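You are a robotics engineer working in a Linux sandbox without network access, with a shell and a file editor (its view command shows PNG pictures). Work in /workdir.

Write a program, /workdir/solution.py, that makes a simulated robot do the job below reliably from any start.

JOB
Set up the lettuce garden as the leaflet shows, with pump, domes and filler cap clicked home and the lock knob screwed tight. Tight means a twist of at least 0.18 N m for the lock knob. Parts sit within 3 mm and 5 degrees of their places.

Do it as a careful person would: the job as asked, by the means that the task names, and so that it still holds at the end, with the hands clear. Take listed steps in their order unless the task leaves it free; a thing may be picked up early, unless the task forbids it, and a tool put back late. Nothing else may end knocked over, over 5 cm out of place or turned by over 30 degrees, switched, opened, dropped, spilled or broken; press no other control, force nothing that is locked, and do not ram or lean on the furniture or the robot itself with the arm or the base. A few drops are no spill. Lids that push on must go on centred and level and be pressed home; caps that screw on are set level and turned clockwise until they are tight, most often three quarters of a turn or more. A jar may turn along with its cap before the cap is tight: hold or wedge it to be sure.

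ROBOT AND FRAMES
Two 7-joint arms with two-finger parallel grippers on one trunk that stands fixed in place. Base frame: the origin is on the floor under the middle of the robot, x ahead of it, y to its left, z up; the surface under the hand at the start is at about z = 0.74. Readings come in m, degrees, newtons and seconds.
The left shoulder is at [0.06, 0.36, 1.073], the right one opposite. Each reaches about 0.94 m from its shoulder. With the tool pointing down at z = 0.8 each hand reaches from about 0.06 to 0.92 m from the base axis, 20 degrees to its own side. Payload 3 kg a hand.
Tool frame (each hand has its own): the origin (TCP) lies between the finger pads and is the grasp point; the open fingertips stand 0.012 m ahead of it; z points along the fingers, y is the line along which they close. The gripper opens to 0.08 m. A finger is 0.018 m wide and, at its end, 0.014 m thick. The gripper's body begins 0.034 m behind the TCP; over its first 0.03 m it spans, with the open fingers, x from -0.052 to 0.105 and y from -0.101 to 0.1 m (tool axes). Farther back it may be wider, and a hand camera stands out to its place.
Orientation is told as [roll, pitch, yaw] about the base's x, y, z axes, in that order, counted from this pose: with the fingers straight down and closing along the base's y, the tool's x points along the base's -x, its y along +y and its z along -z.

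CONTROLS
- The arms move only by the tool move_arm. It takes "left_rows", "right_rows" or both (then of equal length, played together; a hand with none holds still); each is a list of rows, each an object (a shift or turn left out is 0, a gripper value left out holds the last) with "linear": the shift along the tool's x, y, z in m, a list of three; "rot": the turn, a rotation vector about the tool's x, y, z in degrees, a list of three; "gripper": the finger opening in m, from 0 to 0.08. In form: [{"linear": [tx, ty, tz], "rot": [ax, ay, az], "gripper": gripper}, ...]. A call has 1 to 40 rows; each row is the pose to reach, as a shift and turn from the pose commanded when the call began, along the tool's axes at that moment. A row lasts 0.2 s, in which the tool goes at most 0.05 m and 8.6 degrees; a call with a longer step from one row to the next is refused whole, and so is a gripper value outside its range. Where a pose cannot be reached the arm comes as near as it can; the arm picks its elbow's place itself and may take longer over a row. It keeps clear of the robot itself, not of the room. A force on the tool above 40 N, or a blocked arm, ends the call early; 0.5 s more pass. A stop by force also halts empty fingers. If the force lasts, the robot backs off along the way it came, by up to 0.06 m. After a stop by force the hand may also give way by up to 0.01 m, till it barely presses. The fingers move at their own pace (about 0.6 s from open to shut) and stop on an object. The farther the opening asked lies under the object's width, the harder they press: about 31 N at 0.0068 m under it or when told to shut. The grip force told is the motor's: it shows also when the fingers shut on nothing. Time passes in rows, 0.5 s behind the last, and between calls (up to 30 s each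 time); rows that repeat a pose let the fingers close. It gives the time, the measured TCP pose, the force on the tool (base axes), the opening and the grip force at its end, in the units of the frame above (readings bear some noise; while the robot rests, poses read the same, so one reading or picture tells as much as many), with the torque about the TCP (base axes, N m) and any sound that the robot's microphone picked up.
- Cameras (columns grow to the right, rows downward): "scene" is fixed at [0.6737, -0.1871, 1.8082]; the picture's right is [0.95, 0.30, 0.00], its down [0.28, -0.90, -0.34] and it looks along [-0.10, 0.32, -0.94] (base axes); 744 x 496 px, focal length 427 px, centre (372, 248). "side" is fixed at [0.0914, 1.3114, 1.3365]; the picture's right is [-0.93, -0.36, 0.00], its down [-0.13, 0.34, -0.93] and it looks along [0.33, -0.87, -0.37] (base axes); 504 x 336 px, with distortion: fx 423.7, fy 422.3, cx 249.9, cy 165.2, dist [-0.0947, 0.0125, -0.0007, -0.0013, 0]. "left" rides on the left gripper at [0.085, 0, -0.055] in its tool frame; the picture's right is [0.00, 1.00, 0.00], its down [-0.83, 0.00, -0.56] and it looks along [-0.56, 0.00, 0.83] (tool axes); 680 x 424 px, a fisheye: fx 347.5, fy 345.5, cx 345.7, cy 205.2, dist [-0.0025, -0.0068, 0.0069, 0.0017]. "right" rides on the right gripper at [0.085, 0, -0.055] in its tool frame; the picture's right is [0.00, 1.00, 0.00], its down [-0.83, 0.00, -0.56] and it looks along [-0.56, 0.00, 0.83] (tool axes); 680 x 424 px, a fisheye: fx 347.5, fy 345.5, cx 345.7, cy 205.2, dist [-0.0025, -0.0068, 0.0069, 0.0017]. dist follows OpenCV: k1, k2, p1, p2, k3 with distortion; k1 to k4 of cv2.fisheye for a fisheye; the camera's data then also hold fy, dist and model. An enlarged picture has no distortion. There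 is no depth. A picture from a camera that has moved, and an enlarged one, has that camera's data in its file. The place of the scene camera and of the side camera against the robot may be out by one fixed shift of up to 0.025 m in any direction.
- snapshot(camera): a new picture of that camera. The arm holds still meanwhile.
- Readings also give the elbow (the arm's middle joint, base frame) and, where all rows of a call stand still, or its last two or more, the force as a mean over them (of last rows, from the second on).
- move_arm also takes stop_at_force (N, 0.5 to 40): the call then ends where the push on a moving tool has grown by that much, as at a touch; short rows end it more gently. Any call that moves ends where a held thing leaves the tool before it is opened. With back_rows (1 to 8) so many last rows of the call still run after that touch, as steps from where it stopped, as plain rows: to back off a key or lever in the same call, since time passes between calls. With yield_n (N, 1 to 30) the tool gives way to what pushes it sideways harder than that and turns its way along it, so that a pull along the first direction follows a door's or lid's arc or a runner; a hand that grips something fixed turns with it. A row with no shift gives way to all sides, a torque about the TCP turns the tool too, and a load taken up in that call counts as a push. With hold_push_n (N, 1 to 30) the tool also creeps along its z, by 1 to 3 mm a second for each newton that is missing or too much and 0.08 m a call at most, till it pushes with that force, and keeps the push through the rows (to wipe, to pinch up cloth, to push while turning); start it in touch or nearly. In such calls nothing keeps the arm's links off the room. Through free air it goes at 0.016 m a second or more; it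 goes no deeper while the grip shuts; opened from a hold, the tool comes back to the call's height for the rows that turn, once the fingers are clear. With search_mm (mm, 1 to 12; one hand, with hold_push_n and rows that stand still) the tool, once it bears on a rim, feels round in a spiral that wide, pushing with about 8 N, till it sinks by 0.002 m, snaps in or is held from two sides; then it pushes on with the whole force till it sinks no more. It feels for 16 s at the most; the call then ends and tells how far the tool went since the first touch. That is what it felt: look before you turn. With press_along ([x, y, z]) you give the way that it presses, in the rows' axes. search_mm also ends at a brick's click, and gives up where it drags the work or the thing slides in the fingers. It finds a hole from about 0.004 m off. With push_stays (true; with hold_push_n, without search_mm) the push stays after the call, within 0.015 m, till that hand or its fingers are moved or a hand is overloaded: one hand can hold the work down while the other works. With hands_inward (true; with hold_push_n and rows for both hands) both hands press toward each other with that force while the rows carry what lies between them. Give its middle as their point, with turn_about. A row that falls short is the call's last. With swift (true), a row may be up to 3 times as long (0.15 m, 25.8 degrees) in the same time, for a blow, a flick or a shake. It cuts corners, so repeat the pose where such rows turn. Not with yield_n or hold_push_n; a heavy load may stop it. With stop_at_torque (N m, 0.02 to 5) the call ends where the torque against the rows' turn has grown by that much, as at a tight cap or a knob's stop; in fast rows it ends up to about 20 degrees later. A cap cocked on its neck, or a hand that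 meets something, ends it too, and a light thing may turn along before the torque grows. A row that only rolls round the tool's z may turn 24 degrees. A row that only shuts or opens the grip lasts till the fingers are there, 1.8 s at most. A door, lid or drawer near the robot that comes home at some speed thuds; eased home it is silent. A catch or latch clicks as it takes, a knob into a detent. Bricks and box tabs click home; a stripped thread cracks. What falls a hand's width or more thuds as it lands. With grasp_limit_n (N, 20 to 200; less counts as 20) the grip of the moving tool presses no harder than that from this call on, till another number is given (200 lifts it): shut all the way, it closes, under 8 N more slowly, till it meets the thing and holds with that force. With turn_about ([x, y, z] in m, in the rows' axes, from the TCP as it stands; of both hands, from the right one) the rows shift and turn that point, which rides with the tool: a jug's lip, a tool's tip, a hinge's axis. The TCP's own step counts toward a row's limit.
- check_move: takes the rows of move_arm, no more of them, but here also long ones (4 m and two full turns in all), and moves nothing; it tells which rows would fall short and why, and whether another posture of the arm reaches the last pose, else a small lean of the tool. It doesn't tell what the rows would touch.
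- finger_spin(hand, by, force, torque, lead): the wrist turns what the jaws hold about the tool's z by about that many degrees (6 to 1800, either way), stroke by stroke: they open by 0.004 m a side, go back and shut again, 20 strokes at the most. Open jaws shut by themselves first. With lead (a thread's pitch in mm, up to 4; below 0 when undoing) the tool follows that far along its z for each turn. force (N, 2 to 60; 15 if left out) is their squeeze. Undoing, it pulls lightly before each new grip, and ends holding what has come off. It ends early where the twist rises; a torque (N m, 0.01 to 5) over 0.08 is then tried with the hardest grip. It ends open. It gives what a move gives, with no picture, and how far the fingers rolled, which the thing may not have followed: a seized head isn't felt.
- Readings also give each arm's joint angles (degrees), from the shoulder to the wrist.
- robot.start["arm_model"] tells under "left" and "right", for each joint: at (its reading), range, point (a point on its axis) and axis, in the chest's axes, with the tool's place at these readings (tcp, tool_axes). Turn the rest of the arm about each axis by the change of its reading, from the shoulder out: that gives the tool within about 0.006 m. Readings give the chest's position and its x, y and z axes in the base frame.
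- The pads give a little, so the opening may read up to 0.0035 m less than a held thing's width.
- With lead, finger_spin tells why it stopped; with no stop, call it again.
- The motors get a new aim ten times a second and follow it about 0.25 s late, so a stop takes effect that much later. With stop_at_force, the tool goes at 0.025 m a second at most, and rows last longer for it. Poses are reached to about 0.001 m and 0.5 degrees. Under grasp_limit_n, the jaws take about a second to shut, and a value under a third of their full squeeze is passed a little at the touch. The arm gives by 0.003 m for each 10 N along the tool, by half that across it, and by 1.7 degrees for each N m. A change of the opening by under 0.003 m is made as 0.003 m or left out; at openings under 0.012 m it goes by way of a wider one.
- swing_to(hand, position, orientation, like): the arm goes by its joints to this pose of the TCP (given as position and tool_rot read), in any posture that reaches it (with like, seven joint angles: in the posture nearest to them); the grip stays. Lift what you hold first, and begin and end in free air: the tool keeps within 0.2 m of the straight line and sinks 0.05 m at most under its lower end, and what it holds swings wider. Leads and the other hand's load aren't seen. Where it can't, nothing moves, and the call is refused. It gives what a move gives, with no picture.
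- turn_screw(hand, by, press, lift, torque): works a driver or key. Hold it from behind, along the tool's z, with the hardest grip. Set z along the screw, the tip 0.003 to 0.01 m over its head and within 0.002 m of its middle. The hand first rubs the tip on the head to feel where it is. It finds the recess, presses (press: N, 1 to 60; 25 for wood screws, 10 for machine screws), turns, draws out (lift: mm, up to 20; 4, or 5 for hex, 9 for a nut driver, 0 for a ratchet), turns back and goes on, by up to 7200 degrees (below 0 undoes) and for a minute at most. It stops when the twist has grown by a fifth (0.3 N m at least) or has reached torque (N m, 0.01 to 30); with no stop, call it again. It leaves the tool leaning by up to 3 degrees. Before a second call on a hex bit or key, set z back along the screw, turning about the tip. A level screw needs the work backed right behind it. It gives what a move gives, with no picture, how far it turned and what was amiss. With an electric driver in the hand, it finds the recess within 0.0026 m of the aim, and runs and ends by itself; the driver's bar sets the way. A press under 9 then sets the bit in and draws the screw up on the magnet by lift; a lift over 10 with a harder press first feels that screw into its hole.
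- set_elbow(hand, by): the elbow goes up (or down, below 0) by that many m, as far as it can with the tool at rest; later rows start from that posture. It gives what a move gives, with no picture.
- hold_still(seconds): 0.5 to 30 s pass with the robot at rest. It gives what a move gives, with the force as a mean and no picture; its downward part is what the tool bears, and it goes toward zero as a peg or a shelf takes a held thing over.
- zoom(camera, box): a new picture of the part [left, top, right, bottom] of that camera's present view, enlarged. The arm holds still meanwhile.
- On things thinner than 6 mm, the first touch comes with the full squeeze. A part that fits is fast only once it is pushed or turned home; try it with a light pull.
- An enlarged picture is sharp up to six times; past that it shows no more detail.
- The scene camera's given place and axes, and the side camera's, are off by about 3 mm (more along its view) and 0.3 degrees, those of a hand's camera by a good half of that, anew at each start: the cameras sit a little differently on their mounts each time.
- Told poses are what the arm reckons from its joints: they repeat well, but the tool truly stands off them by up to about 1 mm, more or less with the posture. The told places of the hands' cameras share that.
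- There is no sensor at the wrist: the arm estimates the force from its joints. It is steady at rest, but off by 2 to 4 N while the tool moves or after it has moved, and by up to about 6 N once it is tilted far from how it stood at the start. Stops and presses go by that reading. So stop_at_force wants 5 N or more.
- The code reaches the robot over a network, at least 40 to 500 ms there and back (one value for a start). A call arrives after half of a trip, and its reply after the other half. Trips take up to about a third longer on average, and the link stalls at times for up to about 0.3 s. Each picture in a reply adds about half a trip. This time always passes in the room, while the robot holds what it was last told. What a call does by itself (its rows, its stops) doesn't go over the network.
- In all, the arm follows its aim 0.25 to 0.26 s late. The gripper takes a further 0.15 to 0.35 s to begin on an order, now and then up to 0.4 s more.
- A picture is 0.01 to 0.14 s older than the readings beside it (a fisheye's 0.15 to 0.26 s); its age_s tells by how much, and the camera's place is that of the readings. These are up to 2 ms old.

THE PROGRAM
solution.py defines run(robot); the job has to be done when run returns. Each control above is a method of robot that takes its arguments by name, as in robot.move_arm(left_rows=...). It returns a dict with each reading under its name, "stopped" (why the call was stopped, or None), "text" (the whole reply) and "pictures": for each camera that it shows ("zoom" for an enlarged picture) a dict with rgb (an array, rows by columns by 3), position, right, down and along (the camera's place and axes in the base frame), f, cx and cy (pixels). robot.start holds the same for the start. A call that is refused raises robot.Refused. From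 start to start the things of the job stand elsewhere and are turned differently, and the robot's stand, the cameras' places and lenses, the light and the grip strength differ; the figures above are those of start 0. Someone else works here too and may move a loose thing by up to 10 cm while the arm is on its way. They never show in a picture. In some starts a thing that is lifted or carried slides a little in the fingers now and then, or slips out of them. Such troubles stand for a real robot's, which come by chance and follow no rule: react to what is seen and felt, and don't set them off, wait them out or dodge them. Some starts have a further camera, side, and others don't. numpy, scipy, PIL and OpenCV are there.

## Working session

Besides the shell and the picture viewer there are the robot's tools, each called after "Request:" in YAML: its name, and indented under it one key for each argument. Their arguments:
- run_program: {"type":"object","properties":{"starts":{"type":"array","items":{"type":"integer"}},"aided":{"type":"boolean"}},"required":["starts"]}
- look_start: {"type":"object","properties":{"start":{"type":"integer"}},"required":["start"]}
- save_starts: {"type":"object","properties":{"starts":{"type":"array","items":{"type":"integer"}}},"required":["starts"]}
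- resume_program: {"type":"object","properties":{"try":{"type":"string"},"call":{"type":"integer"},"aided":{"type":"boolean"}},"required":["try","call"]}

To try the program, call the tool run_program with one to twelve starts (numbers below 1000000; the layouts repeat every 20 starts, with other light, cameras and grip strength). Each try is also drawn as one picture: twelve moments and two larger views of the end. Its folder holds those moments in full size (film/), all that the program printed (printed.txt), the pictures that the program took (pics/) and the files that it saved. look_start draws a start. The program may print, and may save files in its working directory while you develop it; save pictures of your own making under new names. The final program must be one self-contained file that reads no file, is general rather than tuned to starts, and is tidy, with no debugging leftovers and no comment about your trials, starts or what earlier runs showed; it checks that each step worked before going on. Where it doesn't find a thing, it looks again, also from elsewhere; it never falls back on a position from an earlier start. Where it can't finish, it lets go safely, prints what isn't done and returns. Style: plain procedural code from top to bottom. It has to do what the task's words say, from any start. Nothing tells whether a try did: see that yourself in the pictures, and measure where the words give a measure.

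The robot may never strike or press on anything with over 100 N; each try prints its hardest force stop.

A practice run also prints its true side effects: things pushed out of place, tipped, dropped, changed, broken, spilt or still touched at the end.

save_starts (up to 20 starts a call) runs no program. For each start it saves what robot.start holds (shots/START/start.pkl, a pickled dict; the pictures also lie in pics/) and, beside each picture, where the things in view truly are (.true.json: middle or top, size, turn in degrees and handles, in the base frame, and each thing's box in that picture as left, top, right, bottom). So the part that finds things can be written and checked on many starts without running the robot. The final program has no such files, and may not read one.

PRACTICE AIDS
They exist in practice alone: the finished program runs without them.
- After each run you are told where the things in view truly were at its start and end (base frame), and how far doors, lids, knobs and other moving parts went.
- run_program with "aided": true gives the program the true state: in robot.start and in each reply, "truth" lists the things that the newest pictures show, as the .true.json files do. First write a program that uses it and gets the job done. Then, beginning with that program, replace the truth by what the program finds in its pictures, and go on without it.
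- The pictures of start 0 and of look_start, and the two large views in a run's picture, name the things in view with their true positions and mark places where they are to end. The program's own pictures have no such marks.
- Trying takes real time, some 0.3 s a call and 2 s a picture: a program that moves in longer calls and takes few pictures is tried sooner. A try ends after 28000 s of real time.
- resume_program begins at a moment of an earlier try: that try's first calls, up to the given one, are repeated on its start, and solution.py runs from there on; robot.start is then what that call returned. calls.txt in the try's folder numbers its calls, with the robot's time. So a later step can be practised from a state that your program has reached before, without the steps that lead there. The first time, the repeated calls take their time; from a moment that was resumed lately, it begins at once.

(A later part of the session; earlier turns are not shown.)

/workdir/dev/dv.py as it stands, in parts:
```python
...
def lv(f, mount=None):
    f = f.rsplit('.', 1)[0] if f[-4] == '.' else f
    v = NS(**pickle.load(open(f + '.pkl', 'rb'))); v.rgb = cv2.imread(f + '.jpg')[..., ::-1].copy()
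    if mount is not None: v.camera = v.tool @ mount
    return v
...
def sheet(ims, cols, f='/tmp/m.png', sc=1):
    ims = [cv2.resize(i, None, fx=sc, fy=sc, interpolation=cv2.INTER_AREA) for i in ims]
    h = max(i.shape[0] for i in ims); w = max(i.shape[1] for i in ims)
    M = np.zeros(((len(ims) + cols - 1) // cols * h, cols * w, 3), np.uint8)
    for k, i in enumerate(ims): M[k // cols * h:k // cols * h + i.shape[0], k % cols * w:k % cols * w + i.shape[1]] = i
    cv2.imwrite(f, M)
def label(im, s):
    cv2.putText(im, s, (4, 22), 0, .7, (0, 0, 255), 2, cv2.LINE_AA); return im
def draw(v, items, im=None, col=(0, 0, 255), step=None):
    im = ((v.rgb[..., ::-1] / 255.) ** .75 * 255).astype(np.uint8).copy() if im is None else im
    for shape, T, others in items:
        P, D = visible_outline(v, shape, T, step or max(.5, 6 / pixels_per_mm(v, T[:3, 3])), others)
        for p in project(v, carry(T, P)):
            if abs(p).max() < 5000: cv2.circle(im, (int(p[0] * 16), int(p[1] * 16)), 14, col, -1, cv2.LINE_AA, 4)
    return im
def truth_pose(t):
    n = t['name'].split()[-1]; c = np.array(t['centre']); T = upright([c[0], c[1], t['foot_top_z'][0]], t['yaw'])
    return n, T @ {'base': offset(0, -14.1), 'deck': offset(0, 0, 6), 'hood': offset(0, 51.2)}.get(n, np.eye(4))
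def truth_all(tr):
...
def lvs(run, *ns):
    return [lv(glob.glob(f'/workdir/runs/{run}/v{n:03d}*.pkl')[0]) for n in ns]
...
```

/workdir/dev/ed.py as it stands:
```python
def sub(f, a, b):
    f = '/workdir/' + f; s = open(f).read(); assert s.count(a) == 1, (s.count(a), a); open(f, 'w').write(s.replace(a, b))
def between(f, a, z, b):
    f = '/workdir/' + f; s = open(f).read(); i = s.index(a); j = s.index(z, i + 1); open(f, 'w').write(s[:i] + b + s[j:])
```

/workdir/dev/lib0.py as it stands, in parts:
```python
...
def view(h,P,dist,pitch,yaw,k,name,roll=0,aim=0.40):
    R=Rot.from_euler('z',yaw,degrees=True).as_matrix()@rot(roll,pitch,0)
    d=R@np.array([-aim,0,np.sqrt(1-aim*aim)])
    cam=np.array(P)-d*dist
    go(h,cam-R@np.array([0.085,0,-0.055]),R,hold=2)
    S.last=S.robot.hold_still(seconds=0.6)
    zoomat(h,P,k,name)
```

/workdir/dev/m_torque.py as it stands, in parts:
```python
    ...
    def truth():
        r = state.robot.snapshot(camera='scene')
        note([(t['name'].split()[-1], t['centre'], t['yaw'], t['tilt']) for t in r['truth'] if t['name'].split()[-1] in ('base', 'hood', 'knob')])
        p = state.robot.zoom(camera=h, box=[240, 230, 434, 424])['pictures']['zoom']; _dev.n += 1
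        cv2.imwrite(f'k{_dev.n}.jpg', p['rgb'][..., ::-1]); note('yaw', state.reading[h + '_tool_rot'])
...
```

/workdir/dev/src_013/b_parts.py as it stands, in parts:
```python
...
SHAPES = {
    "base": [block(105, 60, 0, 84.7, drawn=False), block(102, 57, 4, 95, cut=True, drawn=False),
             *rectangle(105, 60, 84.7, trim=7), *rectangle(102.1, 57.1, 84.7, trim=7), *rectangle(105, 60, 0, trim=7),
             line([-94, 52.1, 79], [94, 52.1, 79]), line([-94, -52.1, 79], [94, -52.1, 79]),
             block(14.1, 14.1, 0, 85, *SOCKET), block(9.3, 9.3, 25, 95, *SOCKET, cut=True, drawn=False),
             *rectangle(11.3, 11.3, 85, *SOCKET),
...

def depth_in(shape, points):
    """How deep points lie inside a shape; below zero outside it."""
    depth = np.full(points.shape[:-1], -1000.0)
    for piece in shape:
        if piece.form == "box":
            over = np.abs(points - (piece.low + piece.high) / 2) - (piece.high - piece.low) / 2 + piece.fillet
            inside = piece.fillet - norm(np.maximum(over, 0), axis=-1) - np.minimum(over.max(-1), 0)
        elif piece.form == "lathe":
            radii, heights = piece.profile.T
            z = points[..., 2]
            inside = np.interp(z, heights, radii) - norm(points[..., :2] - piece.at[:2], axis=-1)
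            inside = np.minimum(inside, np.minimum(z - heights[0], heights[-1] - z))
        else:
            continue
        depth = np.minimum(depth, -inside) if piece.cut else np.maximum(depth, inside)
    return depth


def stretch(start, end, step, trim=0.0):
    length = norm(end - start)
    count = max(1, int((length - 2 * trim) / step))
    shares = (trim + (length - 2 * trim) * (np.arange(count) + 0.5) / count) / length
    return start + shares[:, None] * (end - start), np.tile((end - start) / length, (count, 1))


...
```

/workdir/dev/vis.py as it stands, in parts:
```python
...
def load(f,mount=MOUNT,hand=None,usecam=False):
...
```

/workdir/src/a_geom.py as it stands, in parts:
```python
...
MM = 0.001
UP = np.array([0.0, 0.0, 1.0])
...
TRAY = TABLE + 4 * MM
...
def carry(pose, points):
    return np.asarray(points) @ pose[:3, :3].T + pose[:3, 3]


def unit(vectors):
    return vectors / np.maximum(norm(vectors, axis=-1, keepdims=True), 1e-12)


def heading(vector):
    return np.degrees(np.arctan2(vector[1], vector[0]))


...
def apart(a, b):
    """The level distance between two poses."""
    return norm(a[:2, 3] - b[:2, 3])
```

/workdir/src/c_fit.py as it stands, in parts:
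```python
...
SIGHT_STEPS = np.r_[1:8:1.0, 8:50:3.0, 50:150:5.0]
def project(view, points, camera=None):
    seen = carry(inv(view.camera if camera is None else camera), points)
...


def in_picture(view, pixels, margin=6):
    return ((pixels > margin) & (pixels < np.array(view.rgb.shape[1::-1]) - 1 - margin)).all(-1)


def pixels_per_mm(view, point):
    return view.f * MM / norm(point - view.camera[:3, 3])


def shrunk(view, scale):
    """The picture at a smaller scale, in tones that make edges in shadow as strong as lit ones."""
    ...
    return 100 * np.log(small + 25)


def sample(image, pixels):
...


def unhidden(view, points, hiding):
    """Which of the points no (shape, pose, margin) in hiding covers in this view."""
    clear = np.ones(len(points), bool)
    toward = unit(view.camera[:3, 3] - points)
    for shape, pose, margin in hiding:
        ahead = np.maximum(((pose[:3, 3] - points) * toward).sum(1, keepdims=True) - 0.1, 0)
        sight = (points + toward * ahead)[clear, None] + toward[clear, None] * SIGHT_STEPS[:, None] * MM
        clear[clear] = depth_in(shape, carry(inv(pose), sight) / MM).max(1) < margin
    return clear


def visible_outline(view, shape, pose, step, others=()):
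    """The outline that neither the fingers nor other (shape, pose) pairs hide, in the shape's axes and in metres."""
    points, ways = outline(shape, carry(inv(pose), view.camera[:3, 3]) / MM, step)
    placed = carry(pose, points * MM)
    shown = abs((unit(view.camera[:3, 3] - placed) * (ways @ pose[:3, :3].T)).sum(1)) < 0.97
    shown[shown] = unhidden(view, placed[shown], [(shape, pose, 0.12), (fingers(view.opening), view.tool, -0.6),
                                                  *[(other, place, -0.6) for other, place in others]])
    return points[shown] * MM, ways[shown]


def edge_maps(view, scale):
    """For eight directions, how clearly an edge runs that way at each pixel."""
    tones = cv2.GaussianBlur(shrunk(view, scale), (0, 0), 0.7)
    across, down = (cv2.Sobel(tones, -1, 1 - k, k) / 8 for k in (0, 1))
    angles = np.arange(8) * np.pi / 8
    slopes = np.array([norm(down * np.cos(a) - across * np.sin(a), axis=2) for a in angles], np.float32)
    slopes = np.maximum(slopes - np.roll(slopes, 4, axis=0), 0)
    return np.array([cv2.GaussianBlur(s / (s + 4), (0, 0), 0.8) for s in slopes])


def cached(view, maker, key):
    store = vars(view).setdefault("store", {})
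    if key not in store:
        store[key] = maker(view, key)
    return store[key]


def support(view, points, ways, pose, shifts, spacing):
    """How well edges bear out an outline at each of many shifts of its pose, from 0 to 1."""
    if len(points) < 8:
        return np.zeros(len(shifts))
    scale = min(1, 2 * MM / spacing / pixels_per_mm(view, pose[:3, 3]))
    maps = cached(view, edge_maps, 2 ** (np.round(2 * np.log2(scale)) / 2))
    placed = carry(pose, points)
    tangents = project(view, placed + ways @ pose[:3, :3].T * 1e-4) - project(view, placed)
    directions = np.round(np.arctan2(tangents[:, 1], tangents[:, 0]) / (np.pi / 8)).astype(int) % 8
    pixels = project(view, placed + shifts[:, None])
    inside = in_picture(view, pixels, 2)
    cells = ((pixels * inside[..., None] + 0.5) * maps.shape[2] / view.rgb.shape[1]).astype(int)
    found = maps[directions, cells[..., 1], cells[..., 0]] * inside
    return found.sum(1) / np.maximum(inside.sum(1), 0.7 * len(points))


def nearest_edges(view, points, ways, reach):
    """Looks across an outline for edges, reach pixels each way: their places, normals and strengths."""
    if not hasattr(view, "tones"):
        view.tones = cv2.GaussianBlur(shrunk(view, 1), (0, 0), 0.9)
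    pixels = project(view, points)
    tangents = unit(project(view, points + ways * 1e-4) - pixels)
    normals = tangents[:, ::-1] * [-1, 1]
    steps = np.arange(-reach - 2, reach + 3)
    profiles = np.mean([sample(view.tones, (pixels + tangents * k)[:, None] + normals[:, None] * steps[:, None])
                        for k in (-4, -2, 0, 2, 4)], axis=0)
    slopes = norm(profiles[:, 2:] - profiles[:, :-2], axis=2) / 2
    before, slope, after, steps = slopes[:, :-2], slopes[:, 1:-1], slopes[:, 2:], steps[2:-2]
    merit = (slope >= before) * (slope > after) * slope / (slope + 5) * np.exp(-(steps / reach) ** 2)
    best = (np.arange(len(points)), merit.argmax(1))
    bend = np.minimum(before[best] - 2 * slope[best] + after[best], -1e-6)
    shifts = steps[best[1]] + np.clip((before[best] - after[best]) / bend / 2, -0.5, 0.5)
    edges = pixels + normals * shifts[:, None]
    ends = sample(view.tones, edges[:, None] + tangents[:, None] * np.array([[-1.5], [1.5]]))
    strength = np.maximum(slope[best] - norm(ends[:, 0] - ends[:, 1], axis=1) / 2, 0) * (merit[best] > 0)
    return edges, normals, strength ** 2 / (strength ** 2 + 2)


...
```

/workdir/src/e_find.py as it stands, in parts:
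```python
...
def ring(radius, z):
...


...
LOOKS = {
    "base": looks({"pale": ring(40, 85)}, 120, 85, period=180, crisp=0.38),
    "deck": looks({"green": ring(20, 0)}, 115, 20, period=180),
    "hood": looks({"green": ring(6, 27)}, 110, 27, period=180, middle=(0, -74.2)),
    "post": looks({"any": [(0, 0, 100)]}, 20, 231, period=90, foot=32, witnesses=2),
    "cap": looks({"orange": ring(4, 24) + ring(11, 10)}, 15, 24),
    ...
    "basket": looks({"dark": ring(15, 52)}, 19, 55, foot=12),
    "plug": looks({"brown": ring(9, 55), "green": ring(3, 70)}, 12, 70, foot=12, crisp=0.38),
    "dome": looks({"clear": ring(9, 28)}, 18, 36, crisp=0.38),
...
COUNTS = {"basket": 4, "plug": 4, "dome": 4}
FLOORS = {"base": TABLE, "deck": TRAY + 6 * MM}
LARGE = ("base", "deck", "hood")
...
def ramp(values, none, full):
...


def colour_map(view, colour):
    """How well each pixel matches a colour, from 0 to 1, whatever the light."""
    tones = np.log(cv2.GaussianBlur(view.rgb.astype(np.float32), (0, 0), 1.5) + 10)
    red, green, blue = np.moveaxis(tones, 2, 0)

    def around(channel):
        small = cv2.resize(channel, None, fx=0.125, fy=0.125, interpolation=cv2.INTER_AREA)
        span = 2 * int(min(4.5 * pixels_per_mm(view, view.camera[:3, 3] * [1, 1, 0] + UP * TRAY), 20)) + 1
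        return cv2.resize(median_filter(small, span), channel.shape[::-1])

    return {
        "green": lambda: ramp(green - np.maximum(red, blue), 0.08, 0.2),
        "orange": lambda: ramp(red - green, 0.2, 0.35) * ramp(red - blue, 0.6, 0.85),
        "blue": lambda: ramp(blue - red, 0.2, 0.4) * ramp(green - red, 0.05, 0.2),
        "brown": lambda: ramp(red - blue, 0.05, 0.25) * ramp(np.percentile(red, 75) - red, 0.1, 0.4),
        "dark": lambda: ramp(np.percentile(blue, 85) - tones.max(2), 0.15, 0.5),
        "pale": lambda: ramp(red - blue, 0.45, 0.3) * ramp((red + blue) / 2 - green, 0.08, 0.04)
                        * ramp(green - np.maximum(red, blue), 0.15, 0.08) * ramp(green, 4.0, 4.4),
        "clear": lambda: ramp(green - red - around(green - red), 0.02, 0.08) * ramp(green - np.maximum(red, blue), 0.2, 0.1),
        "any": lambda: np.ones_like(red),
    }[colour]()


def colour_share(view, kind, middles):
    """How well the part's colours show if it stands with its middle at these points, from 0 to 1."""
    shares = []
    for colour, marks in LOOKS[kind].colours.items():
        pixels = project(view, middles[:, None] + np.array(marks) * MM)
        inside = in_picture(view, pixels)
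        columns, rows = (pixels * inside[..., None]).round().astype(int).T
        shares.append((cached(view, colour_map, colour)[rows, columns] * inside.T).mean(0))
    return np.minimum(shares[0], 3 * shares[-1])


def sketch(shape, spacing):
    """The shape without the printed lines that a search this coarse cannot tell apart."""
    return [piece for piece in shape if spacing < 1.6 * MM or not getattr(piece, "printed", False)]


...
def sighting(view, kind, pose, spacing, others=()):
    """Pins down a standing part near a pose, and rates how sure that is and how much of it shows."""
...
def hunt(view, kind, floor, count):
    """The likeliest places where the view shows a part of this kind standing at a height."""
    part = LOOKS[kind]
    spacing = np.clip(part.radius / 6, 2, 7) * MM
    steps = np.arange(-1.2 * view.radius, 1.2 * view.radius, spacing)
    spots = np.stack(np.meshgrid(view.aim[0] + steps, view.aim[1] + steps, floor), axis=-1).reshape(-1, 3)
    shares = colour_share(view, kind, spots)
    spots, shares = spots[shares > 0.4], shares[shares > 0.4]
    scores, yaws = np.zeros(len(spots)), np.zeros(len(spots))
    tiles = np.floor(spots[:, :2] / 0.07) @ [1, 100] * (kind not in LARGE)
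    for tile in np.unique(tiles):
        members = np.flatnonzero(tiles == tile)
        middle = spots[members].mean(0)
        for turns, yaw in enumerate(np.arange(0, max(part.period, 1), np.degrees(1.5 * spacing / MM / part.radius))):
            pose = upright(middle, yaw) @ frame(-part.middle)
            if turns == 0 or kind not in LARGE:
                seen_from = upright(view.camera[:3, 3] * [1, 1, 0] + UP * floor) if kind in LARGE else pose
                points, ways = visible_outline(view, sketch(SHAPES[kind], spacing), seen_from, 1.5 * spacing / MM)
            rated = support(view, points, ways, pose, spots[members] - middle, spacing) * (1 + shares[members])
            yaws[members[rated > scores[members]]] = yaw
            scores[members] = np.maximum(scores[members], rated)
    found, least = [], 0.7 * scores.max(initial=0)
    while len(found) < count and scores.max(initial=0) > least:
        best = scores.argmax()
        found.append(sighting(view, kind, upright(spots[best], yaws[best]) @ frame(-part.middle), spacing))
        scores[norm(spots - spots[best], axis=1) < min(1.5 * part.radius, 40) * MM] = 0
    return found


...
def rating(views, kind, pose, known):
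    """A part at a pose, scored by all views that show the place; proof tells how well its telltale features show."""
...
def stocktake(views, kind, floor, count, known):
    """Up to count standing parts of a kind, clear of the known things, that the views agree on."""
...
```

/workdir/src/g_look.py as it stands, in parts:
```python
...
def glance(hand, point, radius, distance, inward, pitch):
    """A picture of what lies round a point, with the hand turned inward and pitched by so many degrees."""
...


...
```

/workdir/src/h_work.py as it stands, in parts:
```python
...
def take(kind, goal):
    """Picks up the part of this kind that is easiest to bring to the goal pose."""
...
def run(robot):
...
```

```bash
cd /workdir; df -h . /tmp | cat; free -m; du -sh runs shots pics; ls -d runs/019* 2>/dev/null; for d in runs/019*; do echo $d $(ls $d | wc -l); tail -n 2 $d/log.txt | cut -c1-200; done; ps aux --sort=-%mem | head -5 | cut -c1-200
```

```text
Filesystem      Size  Used Avail Use% Mounted on
/dev/vda        252G  3.5G   78G   5% /
/dev/vda        252G  3.5G   78G   5% /
               total        used        free      shared  buff/cache   available
Mem:            3984         335        3693          13         159        3649
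Swap:              0           0           0
2.0G	runs
97M	shots
4.0K	pics
runs/019_start61
runs/019_start62
runs/019_start63
runs/019_start64
runs/019_start65
runs/019_start66
runs/019_start67
runs/019_start78
runs/019_start61 29
   .41 t=60.1 move_arm {'right_rows': 4} p=[0.4863, -0.3298, 1.1334] r=[-0.1, -10.2, 0.3] F=[0.0, -0.1, 1.1] M=[-0.05, 0.07, -0.03] w=0.0799 g=0.0 E=[-0.019, -0.3968, 1.3879] J=[16, -30, -10, 141, -7,
   .44 t=64.3 swing_to {'hand': 'right', 'position': [0.4856168991124805, -0.08, 1.1340725766776374], 'like': [35.689570707704824, -13.919479475634816, 0.0, 125.07881225394159, 0.0, 68.84066722169324,
runs/019_start62 29
   .41 t=49.5 move_arm {'right_rows': 4} p=[0.4856, -0.3297, 1.1336] r=[0.2, -10.0, 0.0] F=[0.4, 1.2, 0.1] M=[-0.03, 0.03, -0.02] w=0.0802 g=0.1 E=[-0.0201, -0.3961, 1.388] J=[15, -30, -10, 141, -7, 5
   .44 t=52.9 swing_to {'hand': 'right', 'position': [0.4856168991124805, -0.08, 1.1340725766776374], 'like': [35.711689731286185, -13.882959895572881, 0.0, 124.99760818421173, 0.0, 68.88535171136117,
runs/019_start63 29
   .41 t=53.6 move_arm {'right_rows': 4} p=[0.4859, -0.3308, 1.1335] r=[-0.1, -10.2, -0.1] F=[0.8, -0.2, 1.7] M=[-0.11, -0.11, 0.22] w=0.0799 g=0.1 E=[-0.0201, -0.3961, 1.3879] J=[15, -30, -10, 141, -
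   .44 t=57.4 swing_to {'hand': 'right', 'position': [0.4856168991124805, -0.08, 1.1340725766776374], 'like': [35.69653883784587, -13.942057558312172, 0.0, 125.05730280959519, 0.0, 68.884754748717, 35
runs/019_start64 29
   .41 t=62.7 move_arm {'right_rows': 4} p=[0.4857, -0.3306, 1.1344] r=[-0.3, -9.9, 0.0] F=[0.7, -1.0, -1.3] M=[0.12, -0.1, -0.1] w=0.08 g=0.0 E=[-0.0191, -0.396, 1.3879] J=[15, -30, -10, 141, -7, 59,
   .44 t=66.4 swing_to {'hand': 'right', 'position': [0.4856168991124805, -0.08, 1.1347], 'like': [35.69926879117201, -13.929450595170294, 0.0, 124.98145240459493, 0.0, 68.94799819057539, 35.699268791
runs/019_start65 29
   .41 t=52.6 move_arm {'right_rows': 4} p=[0.4859, -0.3296, 1.1329] r=[-0.1, -10.2, -0.3] F=[0.3, -3.2, 4.3] M=[0.43, 0.17, 0.17] w=0.0799 g=0.1 E=[-0.0198, -0.3951, 1.3882] J=[15, -30, -9, 141, -7, 
   .44 t=56.1 swing_to {'hand': 'right', 'position': [0.4856168991124805, -0.08, 1.1340725766776374], 'like': [35.67987026545016, -13.940826358428424, 0.0, 125.0412910512595, 0.0, 68.89953530716893, 3
runs/019_start66 29
   .41 t=60.6 move_arm {'right_rows': 4} p=[0.486, -0.3294, 1.1335] r=[-0.1, -10.2, -0.3] F=[-0.6, 0.9, 2.4] M=[-0.17, -0.16, -0.03] w=0.0799 g=0.1 E=[-0.02, -0.395, 1.3879] J=[15, -30, -9, 141, -7, 5
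   .44 t=64.2 swing_to {'hand': 'right', 'position': [0.4856168991124805, -0.08, 1.1340725766776374], 'like': [35.69503215488993, -13.876179531013975, 0.0, 125.0055252701747, 0.0, 68.87065426083929, 3
runs/019_start67 29
   .41 t=54.1 move_arm {'right_rows': 4} p=[0.4853, -0.3299, 1.1336] r=[-0.4, -9.9, 0.0] F=[-0.2, 2.0, 0.4] M=[-0.15, 0.03, 0.05] w=0.08 g=0.1 E=[-0.02, -0.397, 1.388] J=[16, -30, -10, 141, -8, 59, 10
   .44 t=57.2 swing_to {'hand': 'right', 'position': [0.4856168991124805, -0.08, 1.1341], 'like': [35.732601260924504, -13.920806886357354, 0.0, 125.06133203100053, 0.0, 68.85947485535684, 35.73260126
runs/019_start78 29
   .41 t=57.7 move_arm {'right_rows': 4} p=[0.4856, -0.3299, 1.1342] r=[0.0, -10.1, 0.1] F=[-0.1, 0.8, 1.7] M=[-0.02, 0.02, 0.35] w=0.08 g=0.0 E=[-0.0199, -0.3969, 1.3879] J=[16, -30, -10, 141, -7, 58
   .44 t=61.2 swing_to {'hand': 'right', 'position': [0.4856168991124805, -0.08, 1.1344], 'like': [35.682604936351325, -13.917148196989231, 0.0, 125.01332950676921, 0.0, 68.90381869022004, 35.68260493
USER       PID %CPU %MEM    VSZ   RSS TTY      STAT START   TIME COMMAND
root         1  0.4  0.3  65488 13516 ?        S<Ll 18:16   1:01 /process_api --firecracker-init --addr 0.0.0.0:2024 --max-ws-buffer-size 32768 --block-local-connections --log-vsock-port 5002 --contro
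agent     8228  0.0  0.1   7112  4232 ?        R    21:46   0:00 ps aux --sort=-%mem
agent     8230  0.0  0.0   7696  3396 ?        S    21:46   0:00 cut -c1-200
```

```bash
cd /workdir; dmesg 2>/dev/null | tail -5; ls -la --time-style=full-iso runs/019_start61 | cut -c24-120 | tail -8; cat runs/019_start61/printed.txt; cat dev/t_stock.py; cat > /tmp/p.py <<'E'
exec(open('/workdir/dev/dv.py').read())
import resource, cProfile, pstats
cv2.setNumThreads(1)
views=lvs('019_start61',*range(1,13))
def main():
    known=[]
    for kind in LOOKS:
        t=time.time(); f=stocktake(views,kind,FLOORS.get(kind,TRAY),COUNTS.get(kind,1),known); known+=f
        print(kind,[round(x.score,2) for x in f],'%.1fs'%(time.time()-t),resource.getrusage(0).ru_maxrss//1024,'MB')
cProfile.run('main()','/tmp/prof'); pstats.Stats('/tmp/prof').sort_stats('cumtime').print_stats(22)
E
OMP_NUM_THREADS=1 python /tmp/p.py | cut -c1-150 | grep -v '^$'
```

```text
nt 169523 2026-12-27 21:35:43.200487836 +0000 v009_glance.jpg
nt   2729 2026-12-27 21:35:43.203752275 +0000 v009_glance.pkl
nt 152308 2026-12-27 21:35:45.856487963 +0000 v010_glance.jpg
nt   2729 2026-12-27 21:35:45.860999244 +0000 v010_glance.pkl
nt 163641 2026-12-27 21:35:48.526316456 +0000 v011_glance.jpg
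nt   2729 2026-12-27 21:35:48.528488091 +0000 v011_glance.pkl
nt 179132 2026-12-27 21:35:51.100488214 +0000 v012_glance.jpg
nt   2729 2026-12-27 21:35:51.102656005 +0000 v012_glance.pkl
exec(open('/workdir/dev/dv.py').read())
ns=[int(x) for x in sys.argv[1].split(',')]
for run in sys.argv[2:]:
    tr=truth_all(pickle.load(open(run+'/truth.pkl','rb')))
    V=[lv(f) for f in sorted(glob.glob(run+'/*glance.pkl'))]
    known=[]; out=[]; t0=time.time()
    for n in ns:
      for k in LOOKS:
        need=COUNTS.get(k,1)-sum(t.kind==k for t in known)
        if not need: continue
        T=[p for m,p in tr if m==k]; t1=time.time()
        F=stocktake(V[:n],k,FLOORS.get(k,TRAY),need,known); known+=F; o=[]
        for s in F:
            d=[apart(s.pose,p) for p in T]; i=int(np.argmin(d)); per=360 if k in LARGE else max(LOOKS[k].period,1)
            dy=abs((heading(s.pose[:,0])-heading(T[i][:,0])+per/2)%per-per/2)
            o.append('%.2f'%s.score+('' if d[i]<.007 and dy<6 else '!!(%.3f,%d,%s)'%(d[i],dy,s.pose[:2,3])))
        out.append(k+' '+' '.join(o)+('' if len(F)==need else ' MISSING')+(' [%.0fs]'%(time.time()-t1) if time.time()-t1>6 else ''))
      out.append('|')
    print(run[5:],'%.0fs'%(time.time()-t0),'; '.join(out),flush=True)
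base [np.float64(0.77)] 23.9s 513 MB
deck [np.float64(0.86)] 6.2s 514 MB
hood [np.float64(0.95)] 7.1s 514 MB
post [np.float64(0.7)] 63.4s 535 MB
cap [np.float64(0.77)] 2.9s 736 MB
gauge [np.float64(0.56)] 1.3s 736 MB
knob [np.float64(0.77)] 1.9s 736 MB
pump [np.float64(0.62)] 27.5s 736 MB
basket [np.float64(0.78), np.float64(0.66), np.float64(0.63), np.float64(0.58)] 5.3s 736 MB
plug [np.float64(0.65)] 4.5s 844 MB
dome [np.float64(0.78), np.float64(0.75), np.float64(0.73), np.float64(0.7)] 5.6s 844 MB
Sun Dec 27 21:49:25 2026    /tmp/prof
         43665959 function calls (43618601 primitive calls) in 149.641 seconds
   Ordered by: cumulative time
   List reduced from 272 to 22 due to restriction <22>
   ncalls  tottime  percall  cumtime  percall filename:lineno(function)
        1    0.000    0.000  149.641  149.641 {built-in method builtins.exec}
        1    0.000    0.000  149.640  149.640 <string>:1(<module>)
        1    0.001    0.001  149.640  149.640 /tmp/p.py:5(main)
       11    0.003    0.000  149.639   13.604 /workdir/src/e_find.py:180(stocktake)
      132    1.007    0.008  132.393    1.003 /workdir/src/e_find.py:126(hunt)
    15762    0.943    0.000   89.751    0.006 /workdir/src/c_fit.py:41(visible_outline)
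    16327    4.739    0.000   55.104    0.003 /workdir/src/c_fit.py:30(unhidden)
    35023   11.904    0.000   46.134    0.001 /workdir/src/b_parts.py:63(depth_in)
      565    0.033    0.000   44.676    0.079 /workdir/src/e_find.py:111(sighting)
   724506   43.680    0.000   43.680    0.000 {method 'reduce' of 'numpy.ufunc' objects}
    17137   13.099    0.001   43.676    0.003 /workdir/src/c_fit.py:68(support)
    15762    0.409    0.000   32.508    0.002 /workdir/src/b_parts.py:129(outline)
      615    0.740    0.001   24.229    0.039 /workdir/src/c_fit.py:106(fit)
   126854    0.107    0.000   21.876    0.000 {method 'max' of 'numpy.ndarray' objects}
   328009    3.972    0.000   19.808    0.000 /workdir/src/b_parts.py:88(box_outline)
    89248    9.083    0.000   17.584    0.000 /workdir/src/c_fit.py:7(project)
372968/325610    0.088    0.000   17.282    0.000 {built-in method builtins.max}
       97    0.000    0.000   17.206    0.177 /workdir/src/e_find.py:193(<genexpr>)
       51    0.005    0.000   17.205    0.337 /workdir/src/e_find.py:166(rating)
      565    0.216    0.000   16.305    0.029 /workdir/src/e_find.py:85(home_in)
```

```bash
cd /workdir; python - <<'E'
exec(open('/workdir/dev/ed.py').read())
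between('src/b_parts.py', 'def depth_in', 'def stretch', '''def depth_in(shape, points):
    """How deep points lie inside a shape; below zero outside it."""
    x, y, z = np.moveaxis(points, -1, 0).astype(np.float32, order="C")
    depth = np.full_like(x, -1000)
    for piece in shape:
        if piece.form == "box":
            over = [np.maximum(low - along, along - high) + piece.fillet
                    for along, low, high in zip((x, y, z), piece.low.tolist(), piece.high.tolist())]
            outside = np.sqrt(sum(np.maximum(each, 0) ** 2 for each in over))
            inside = piece.fillet - outside - np.minimum(np.maximum(np.maximum(over[0], over[1]), over[2]), 0)
        elif piece.form == "lathe":
            radii, heights = piece.profile.T
            inside = np.interp(z, heights, radii) - np.sqrt((x - piece.at[0]) ** 2 + (y - piece.at[1]) ** 2)
            inside = np.minimum(inside, np.minimum(z - heights[0], heights[-1] - z))
        else:
            continue
        depth = np.minimum(depth, -inside) if piece.cut else np.maximum(depth, inside)
    return depth


''')
between('src/c_fit.py', 'def in_picture', 'def pixels_per_mm', '''def in_picture(view, pixels, margin=6):
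    (height, width), columns, rows = view.rgb.shape[:2], pixels[..., 0], pixels[..., 1]
    return (columns > margin) & (columns < width - 1 - margin) & (rows > margin) & (rows < height - 1 - margin)


''')
between('src/c_fit.py', 'def unhidden', 'def visible_outline', '''def unhidden(view, points, hiding):
    """Which of the points no (shape, pose, margin) in hiding covers in this view."""
    clear = np.ones(len(points), bool)
    toward = unit(view.camera[:3, 3] - points)
    for shape, pose, margin in hiding:
        starts, ways = (points - pose[:3, 3])[clear] @ pose[:3, :3] / MM, toward[clear] @ pose[:3, :3]
        steps = np.maximum(-(starts * ways).sum(1) - 100, 0) + SIGHT_STEPS[:, None]
        sight = starts.T[:, None] + ways.T[:, None] * steps
        clear[clear] = depth_in(shape, np.moveaxis(sight, 0, -1)).max(0) < margin
    return clear


''')
sub('src/c_fit.py', '''    """For eight directions, how clearly an edge runs that way at each pixel."""''', '''    """For eight directions, how clearly an edge runs that way at each pixel, from 0 to 255."""''')
sub('src/c_fit.py', '''    slopes = np.array([norm(down * np.cos(a) - across * np.sin(a), axis=2) for a in angles], np.float32)
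''', '''    slopes = np.array([np.sqrt(np.square(down * np.cos(a) - across * np.sin(a)) @ np.ones(3, np.float32)) for a in angles])
''')
sub('src/c_fit.py', "    angles = np.arange(8) * np.pi / 8\n", "    angles = np.arange(8, dtype=np.float32) * np.pi / 8\n")
sub('src/c_fit.py', 'cv2.GaussianBlur(s / (s + 4), (0, 0), 0.8) for s in slopes])', 'cv2.GaussianBlur(255 * s / (s + 4), (0, 0), 0.8) for s in slopes], np.uint8)')
between('src/c_fit.py', '    pixels = project(view, placed + shifts[:, None])', 'def nearest_edges', '''    seen, moves = carry(inv(view.camera), placed), shifts @ view.camera[:3, :3]
    x, y, z = (np.add.outer(moves[:, k], seen[:, k], dtype=np.float32) for k in range(3))
    columns, rows = (((along / z * view.f + centre + 0.5) * (maps.shape[2] / view.rgb.shape[1])).astype(np.int32)
                     for along, centre in zip((x, y), view.centre.tolist()))
    inside = (columns > 0) & (columns < maps.shape[2] - 1) & (rows > 0) & (rows < maps.shape[1] - 1)
    found = maps.take((directions * maps.shape[1] + rows) * maps.shape[2] + columns, mode="clip") * inside
    return found.sum(1) / 255 / np.maximum(inside.sum(1), 0.7 * len(points))


''')
sub('src/c_fit.py', '''    if not hasattr(view, "tones"):
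        view.tones = cv2.GaussianBlur(shrunk(view, 1), (0, 0), 0.9)
''', '''    tones = cached(view, soft_tones, "tones")
''')
sub('src/c_fit.py', 'sample(view.tones, (pixels', 'sample(tones, (pixels')
sub('src/c_fit.py', 'sample(view.tones, edges', 'sample(tones, edges')
sub('src/c_fit.py', 'def cached(', '''def soft_tones(view, _):
    return cv2.GaussianBlur(shrunk(view, 1), (0, 0), 0.9)


def cached(''')
sub('src/e_find.py', '''    return {
        "green": lambda''', '''    return {
        "green": lambda''')
sub('src/e_find.py', "    }[colour]()\n", "    }[colour]().astype(np.float16)\n")
sub('src/e_find.py', "[rows, columns] * inside.T).mean(0))", "[rows, columns] * inside.T).mean(0, dtype=float))")
sub('src/e_find.py', '''        for turns, yaw in enumerate(np.arange(0, max(part.period, 1), np.degrees(1.5 * spacing / MM / part.radius))):''',
 '''        for turns, yaw in enumerate(np.arange(0, max(part.period, 1), 5 if kind in LARGE else 22.5)):''')
E
OMP_NUM_THREADS=1 python /tmp/p.py | cut -c1-150 | grep -v '^$' | sed 's/np.float64//g'; cat > /tmp/a.py <<'E'
exec(open('/workdir/dev/dv.py').read())
ims=[]
for v in lvs('019_start61',1,2,4,5):
    ims.append(v.rgb[...,::-1]); 
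for v in lvs('019_start61',1,2,4,5):
    ims.append(np.dstack([0*v.rgb[...,0],(colour_map(v,'green')*255).astype(np.uint8),(colour_map(v,'brown')*255).astype(np.uint8)]))
sheet(ims,4,sc=.6)
E
OMP_NUM_THREADS=1 python /tmp/a.py
```

```text
base [(0.77)] 5.8s 319 MB
deck [(0.86)] 2.8s 319 MB
hood [(0.95)] 3.3s 319 MB
post [(0.7)] 13.7s 319 MB
cap [(0.77)] 2.4s 468 MB
gauge [(0.56)] 1.2s 468 MB
knob [(0.77)] 1.8s 468 MB
pump [(0.61)] 14.4s 468 MB
basket [(0.78), (0.66), (0.63), (0.58)] 3.5s 468 MB
plug [(0.65)] 4.0s 517 MB
dome [(0.78), (0.75), (0.73), (0.7)] 4.6s 517 MB
Sun Dec 27 21:50:54 2026    /tmp/prof
         33196830 function calls (33149633 primitive calls) in 57.403 seconds
   Ordered by: cumulative time
   List reduced from 281 to 22 due to restriction <22>
   ncalls  tottime  percall  cumtime  percall filename:lineno(function)
        1    0.000    0.000   57.403   57.403 {built-in method builtins.exec}
        1    0.000    0.000   57.402   57.402 <string>:1(<module>)
        1    0.001    0.001   57.402   57.402 /tmp/p.py:5(main)
       11    0.003    0.000   57.401    5.218 /workdir/src/e_find.py:180(stocktake)
      132    0.520    0.004   48.513    0.368 /workdir/src/e_find.py:126(hunt)
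    11538    0.587    0.000   35.269    0.003 /workdir/src/c_fit.py:43(visible_outline)
    11538    0.254    0.000   23.380    0.002 /workdir/src/b_parts.py:131(outline)
      559    0.027    0.000   22.835    0.041 /workdir/src/e_find.py:111(sighting)
      611    0.713    0.001   13.556    0.022 /workdir/src/c_fit.py:113(fit)
   219984    2.669    0.000   13.286    0.000 /workdir/src/b_parts.py:90(box_outline)
    12097    2.855    0.000   10.388    0.001 /workdir/src/c_fit.py:31(unhidden)
278368/231431    0.064    0.000    8.903    0.000 {built-in method builtins.max}
       91    0.000    0.000    8.851    0.097 /workdir/src/e_find.py:193(<genexpr>)
       48    0.004    0.000    8.850    0.184 /workdir/src/e_find.py:166(rating)
    98184    2.402    0.000    8.529    0.000 /workdir/src/b_parts.py:109(lathe_outline)
    12948    1.763    0.000    7.704    0.001 /workdir/src/c_fit.py:74(support)
      559    0.188    0.000    7.290    0.013 /workdir/src/e_find.py:85(home_in)
      691    2.022    0.003    6.663    0.010 /workdir/src/e_find.py:69(colour_share)
    26596    3.716    0.000    6.477    0.000 /workdir/src/b_parts.py:63(depth_in)
   203324    2.675    0.000    5.371    0.000 /workdir/src/b_parts.py:83(stretch)
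    63386    1.689    0.000    4.575    0.000 /workdir/src/c_fit.py:7(project)
```

View /tmp/m.png

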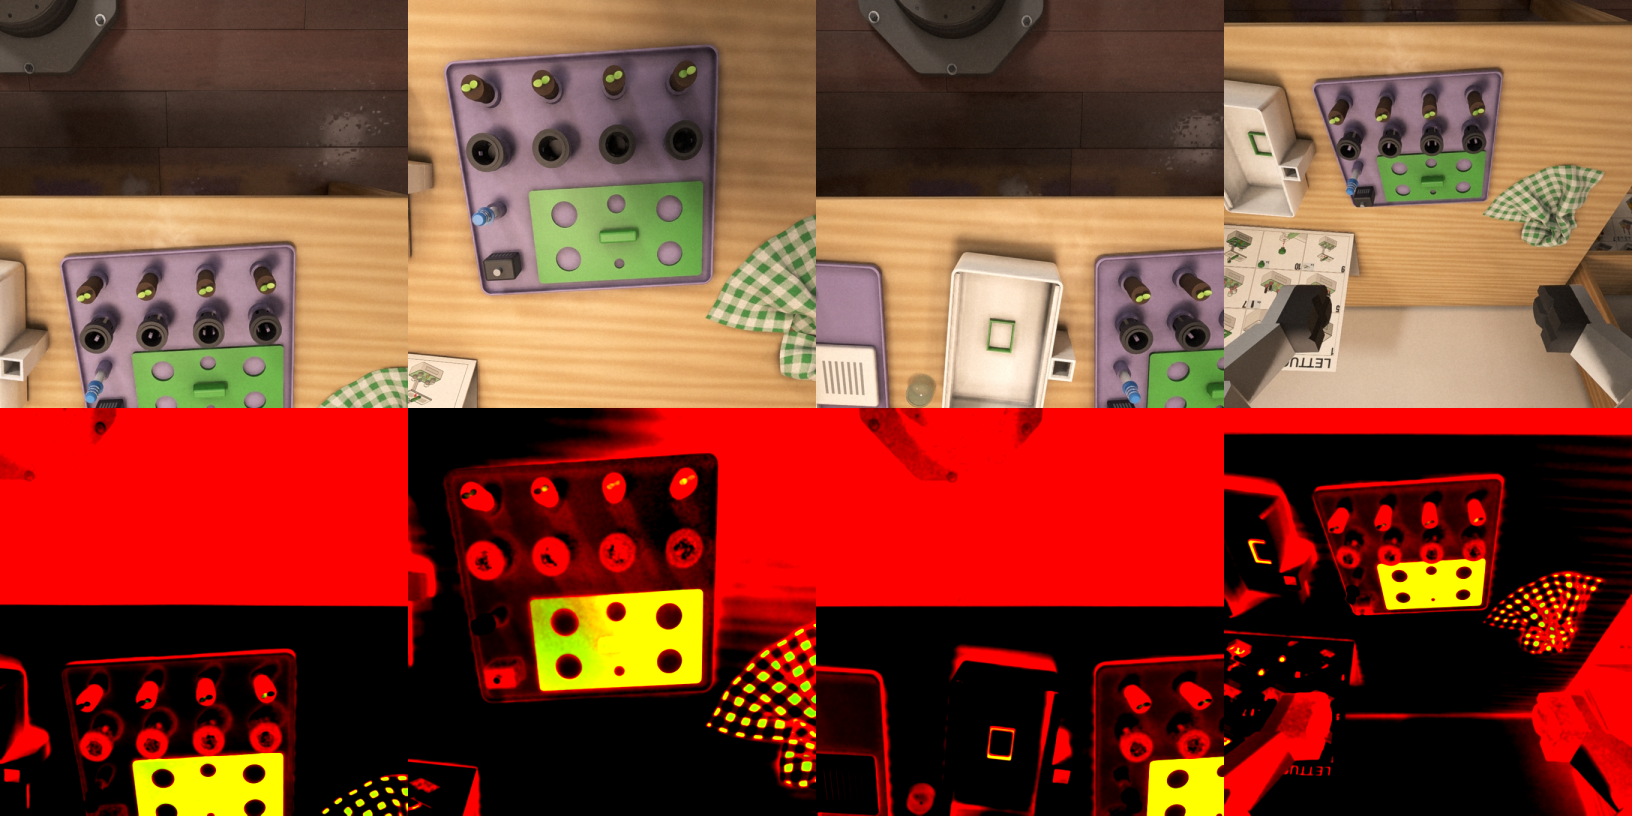

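```bash
cd /workdir; python - <<'E'
exec(open('/workdir/dev/ed.py').read())
sub('src/e_find.py', '"green": ring(3, 70)}', '"leafy": ring(3, 70)}')
sub('src/e_find.py', '''        "orange": lambda''', '''        "leafy": lambda: ramp(green - blue, 0.15, 0.35) * ramp(green - red, -0.12, -0.02),
        "orange": lambda''')
between('src/e_find.py', '    shares = []\n    for colour, marks', 'def sketch', '''    def shows(colour, points):
        pixels = project(view, points)
        inside = in_picture(view, pixels)
        columns, rows = (pixels.T * inside).round().astype(int)
        return cached(view, colour_map, colour)[rows, columns].astype(float) * inside

    shares = [sum(shows(colour, middles + mark) for mark in np.array(marks) * MM) / len(marks)
              for colour, marks in LOOKS[kind].colours.items()]
    return np.minimum(shares[0], 3 * shares[-1])


''')
E
cat > dev/t_stock2.py <<'E'
exec(open('/workdir/dev/dv.py').read())
import resource
cv2.setNumThreads(1)
for run in sys.argv[1:]:
    V=[lv(f) for f in sorted(glob.glob(run+'/*glance.pkl'))[:12]]
    tr=[truth_pose(t) for v in V for t in getattr(v,'truth',[])]
    if os.path.exists(run+'/truth.pkl'): tr=truth_all(pickle.load(open(run+'/truth.pkl','rb')))
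    known=[]; out=[]; t0=time.time()
    for k in LOOKS:
        need=COUNTS.get(k,1); T=[p for m,p in tr if m==k]
        F=stocktake(V,k,FLOORS.get(k,TRAY),need,known); known+=F; o=[]
        for s in F:
            bad=''
            if T and k!='dome':
                d=[apart(s.pose,p) for p in T]; i=int(np.argmin(d)); per=360 if k in LARGE else max(LOOKS[k].period,1)
                dy=abs((heading(s.pose[:,0])-heading(T[i][:,0])+per/2)%per-per/2)
                if d[i]>.009 or dy>6: bad='!!(%.3f,%d)'%(d[i],dy)
            o.append('%.0f'%(100*s.score)+bad)
        out.append(k+' '+' '.join(o)+('' if len(F)==need else ' MISSING'))
    print(run[5:],'%.0fs %dMB'%(time.time()-t0,resource.getrusage(0).ru_maxrss//1024),'; '.join(out),flush=True)
E
export OMP_NUM_THREADS=1; (python dev/t_stock2.py runs/019_start6[1-4] runs/018_start60 runs/015_start4[37] runs/015_start52 > /tmp/s1 &  python dev/t_stock2.py runs/019_start6[5-7] runs/019_start78 runs/015_start5[4679] > /tmp/s2; wait); cat /tmp/s1 /tmp/s2
```

```text
019_start61 44s 394MB base 77; deck 86; hood 95; post 70; cap 77; gauge 56; knob 77; pump 61; basket 78 66 63 58; plug 78 77 75 70; dome 78 75 73 70
019_start62 45s 396MB base 76; deck 93; hood 95; post 75; cap 81; gauge 69; knob 80; pump 83; basket 84 83 81 80; plug 69 68 67 59; dome 76 74 72 67
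019_start63 51s 423MB base 70; deck 85; hood 96; post 74; cap 85; gauge 68; knob 79; pump 73; basket 74 74 72 72; plug 73 71 67 66; dome 75 73 71 70
019_start64 50s 423MB base 63; deck 90; hood 95; post  MISSING; cap 86; gauge 66; knob 80; pump 81; basket 77 76 72 71; plug 74 60 60 55; dome 82 79 71 67
018_start60 42s 434MB base 76; deck 91; hood 96; post 70; cap 85; gauge 71; knob 81; pump 84; basket 81 80 77 71; plug 70 62 61 59; dome 77 71 69 61
015_start43 44s 438MB base 74; deck 87; hood 96; post 63; cap 85; gauge 71; knob 84; pump 77; basket 80 79 79 77; plug 78 75 70 69; dome 62 61 55 47
015_start47 48s 438MB base 67; deck 82; hood 91; post 71; cap 79; gauge 55; knob 74; pump 75; basket 75 74 74 71; plug 82 81 79 76; dome 73 71 68 65
015_start52 42s 438MB base 68; deck 83; hood 90; post 71; cap 76; gauge 68; knob 74; pump 72; basket 79 76 72 72; plug 82 79 78 75; dome 72 71 69 58
019_start65 46s 396MB base 61; deck 94; hood 96; post  MISSING; cap 91; gauge 73; knob 78; pump 89; basket 87 84 84 81; plug 80 55 52 43; dome 87 71 70 64
019_start66 46s 400MB base 79; deck 93; hood 96; post 62; cap 85; gauge 67; knob 83; pump 86; basket 84 83 81 79; plug 74 69 64 64; dome 67 64 64 63
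019_start67 52s 400MB base 77; deck 86; hood 95; post 71; cap 85; gauge 64; knob 77; pump 78; basket 79 77 77 77; plug 76 74 73 72; dome 71 69 67 64
019_start78 50s 407MB base 79; deck 93; hood 94; post 67; cap 81; gauge 74; knob 81; pump 79; basket 80 76 73 66; plug 79 76 64 60; dome 75 73 71 70
015_start54 43s 418MB base 60; deck 79; hood 94; post 65; cap 70; gauge 70; knob 84; pump 74; basket 74 72 71 69; plug 75 70 68 65; dome 74 67 62 59
015_start56 44s 420MB base 76; deck 88; hood 96; post 70; cap 83; gauge 67; knob 72; pump 81; basket 74 72 71 71; plug 74 69 63 56; dome 74 71 68 63
015_start57 44s 420MB base 82; deck 94; hood 96; post 77; cap 83; gauge 66; knob 77; pump 85; basket 83 80 80 71; plug 80 69 68 60; dome 77 75 75 69
015_start59 43s 420MB base 73; deck 83; hood 96; post 67; cap 89; gauge 70; knob 86; pump 72; basket 77 76 75 74; plug 69 68 68 64; dome 81 79 62 62
```

```bash
cd /workdir; cat > /tmp/a.py <<'E'
exec(open('/workdir/dev/dv.py').read())
ims=[]
for run in ('019_start64','019_start65'):
    V=lvs(run,*range(1,13))
    p=[truth_pose(t)[1] for v in V for t in v.truth if 'post' in t['name']][0]
    print(run,p[:3,3].round(3).tolist(), 'rating', rating(V,'post',p,[]).score)
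    for v in V:
        if in_picture(v,project(v,p[:3,3]+UP*.1),15):
            s=sighting(v,'post',p,1.5*MM); L=hunt(v,'post',TRAY,3)
            print(v.name,'q %.2f shown %.2f'%(s.quality,s.shown),[(round(l.score,2),round(l.shown,2),round(apart(l.pose,p),3)) for l in L])
            ims.append(label(draw(v,[(SHAPES['post'],s.pose,())]),v.name[:4]))
sheet(ims,4,sc=.6)
E
OMP_NUM_THREADS=1 python /tmp/a.py | sed 's/np.float64//g'
```

```text
019_start64 [0.637, -0.41, 0.744] rating 0.6379036319800195
v007_glance q 0.85 shown 0.63 [(np.float32(0.53), (1.0), (0.155)), (np.float32(0.59), (0.61), (0.013)), (np.float32(0.2), (0.99), (0.281))]
v008_glance q 0.58 shown 0.99 [(np.float32(0.36), (0.75), (0.22)), (np.float32(0.26), (1.0), (0.15)), (np.float32(0.51), (0.59), (0.241))]
v011_glance q 0.71 shown 1.00 [(0.0, (0.0), (0.641)), (np.float32(0.34), (1.0), (0.169)), (np.float32(0.32), (1.0), (0.156))]
019_start65 [0.597, -0.379, 0.744] rating 0.6639097336507657
v007_glance q 0.71 shown 0.99 [(np.float32(0.44), (0.99), (0.127)), (np.float32(0.24), (0.99), (0.139)), (np.float32(0.25), (0.5), (0.183))]
v008_glance q 0.64 shown 0.98 [(np.float32(0.23), (0.99), (0.074)), (np.float32(0.36), (0.74), (0.21)), (np.float32(0.43), (0.79), (0.193))]
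v011_glance q 0.71 shown 1.00 [(np.float32(0.21), (1.0), (0.151)), (np.float32(0.3), (1.0), (0.109)), (0.0, (0.0), (0.636))]
```

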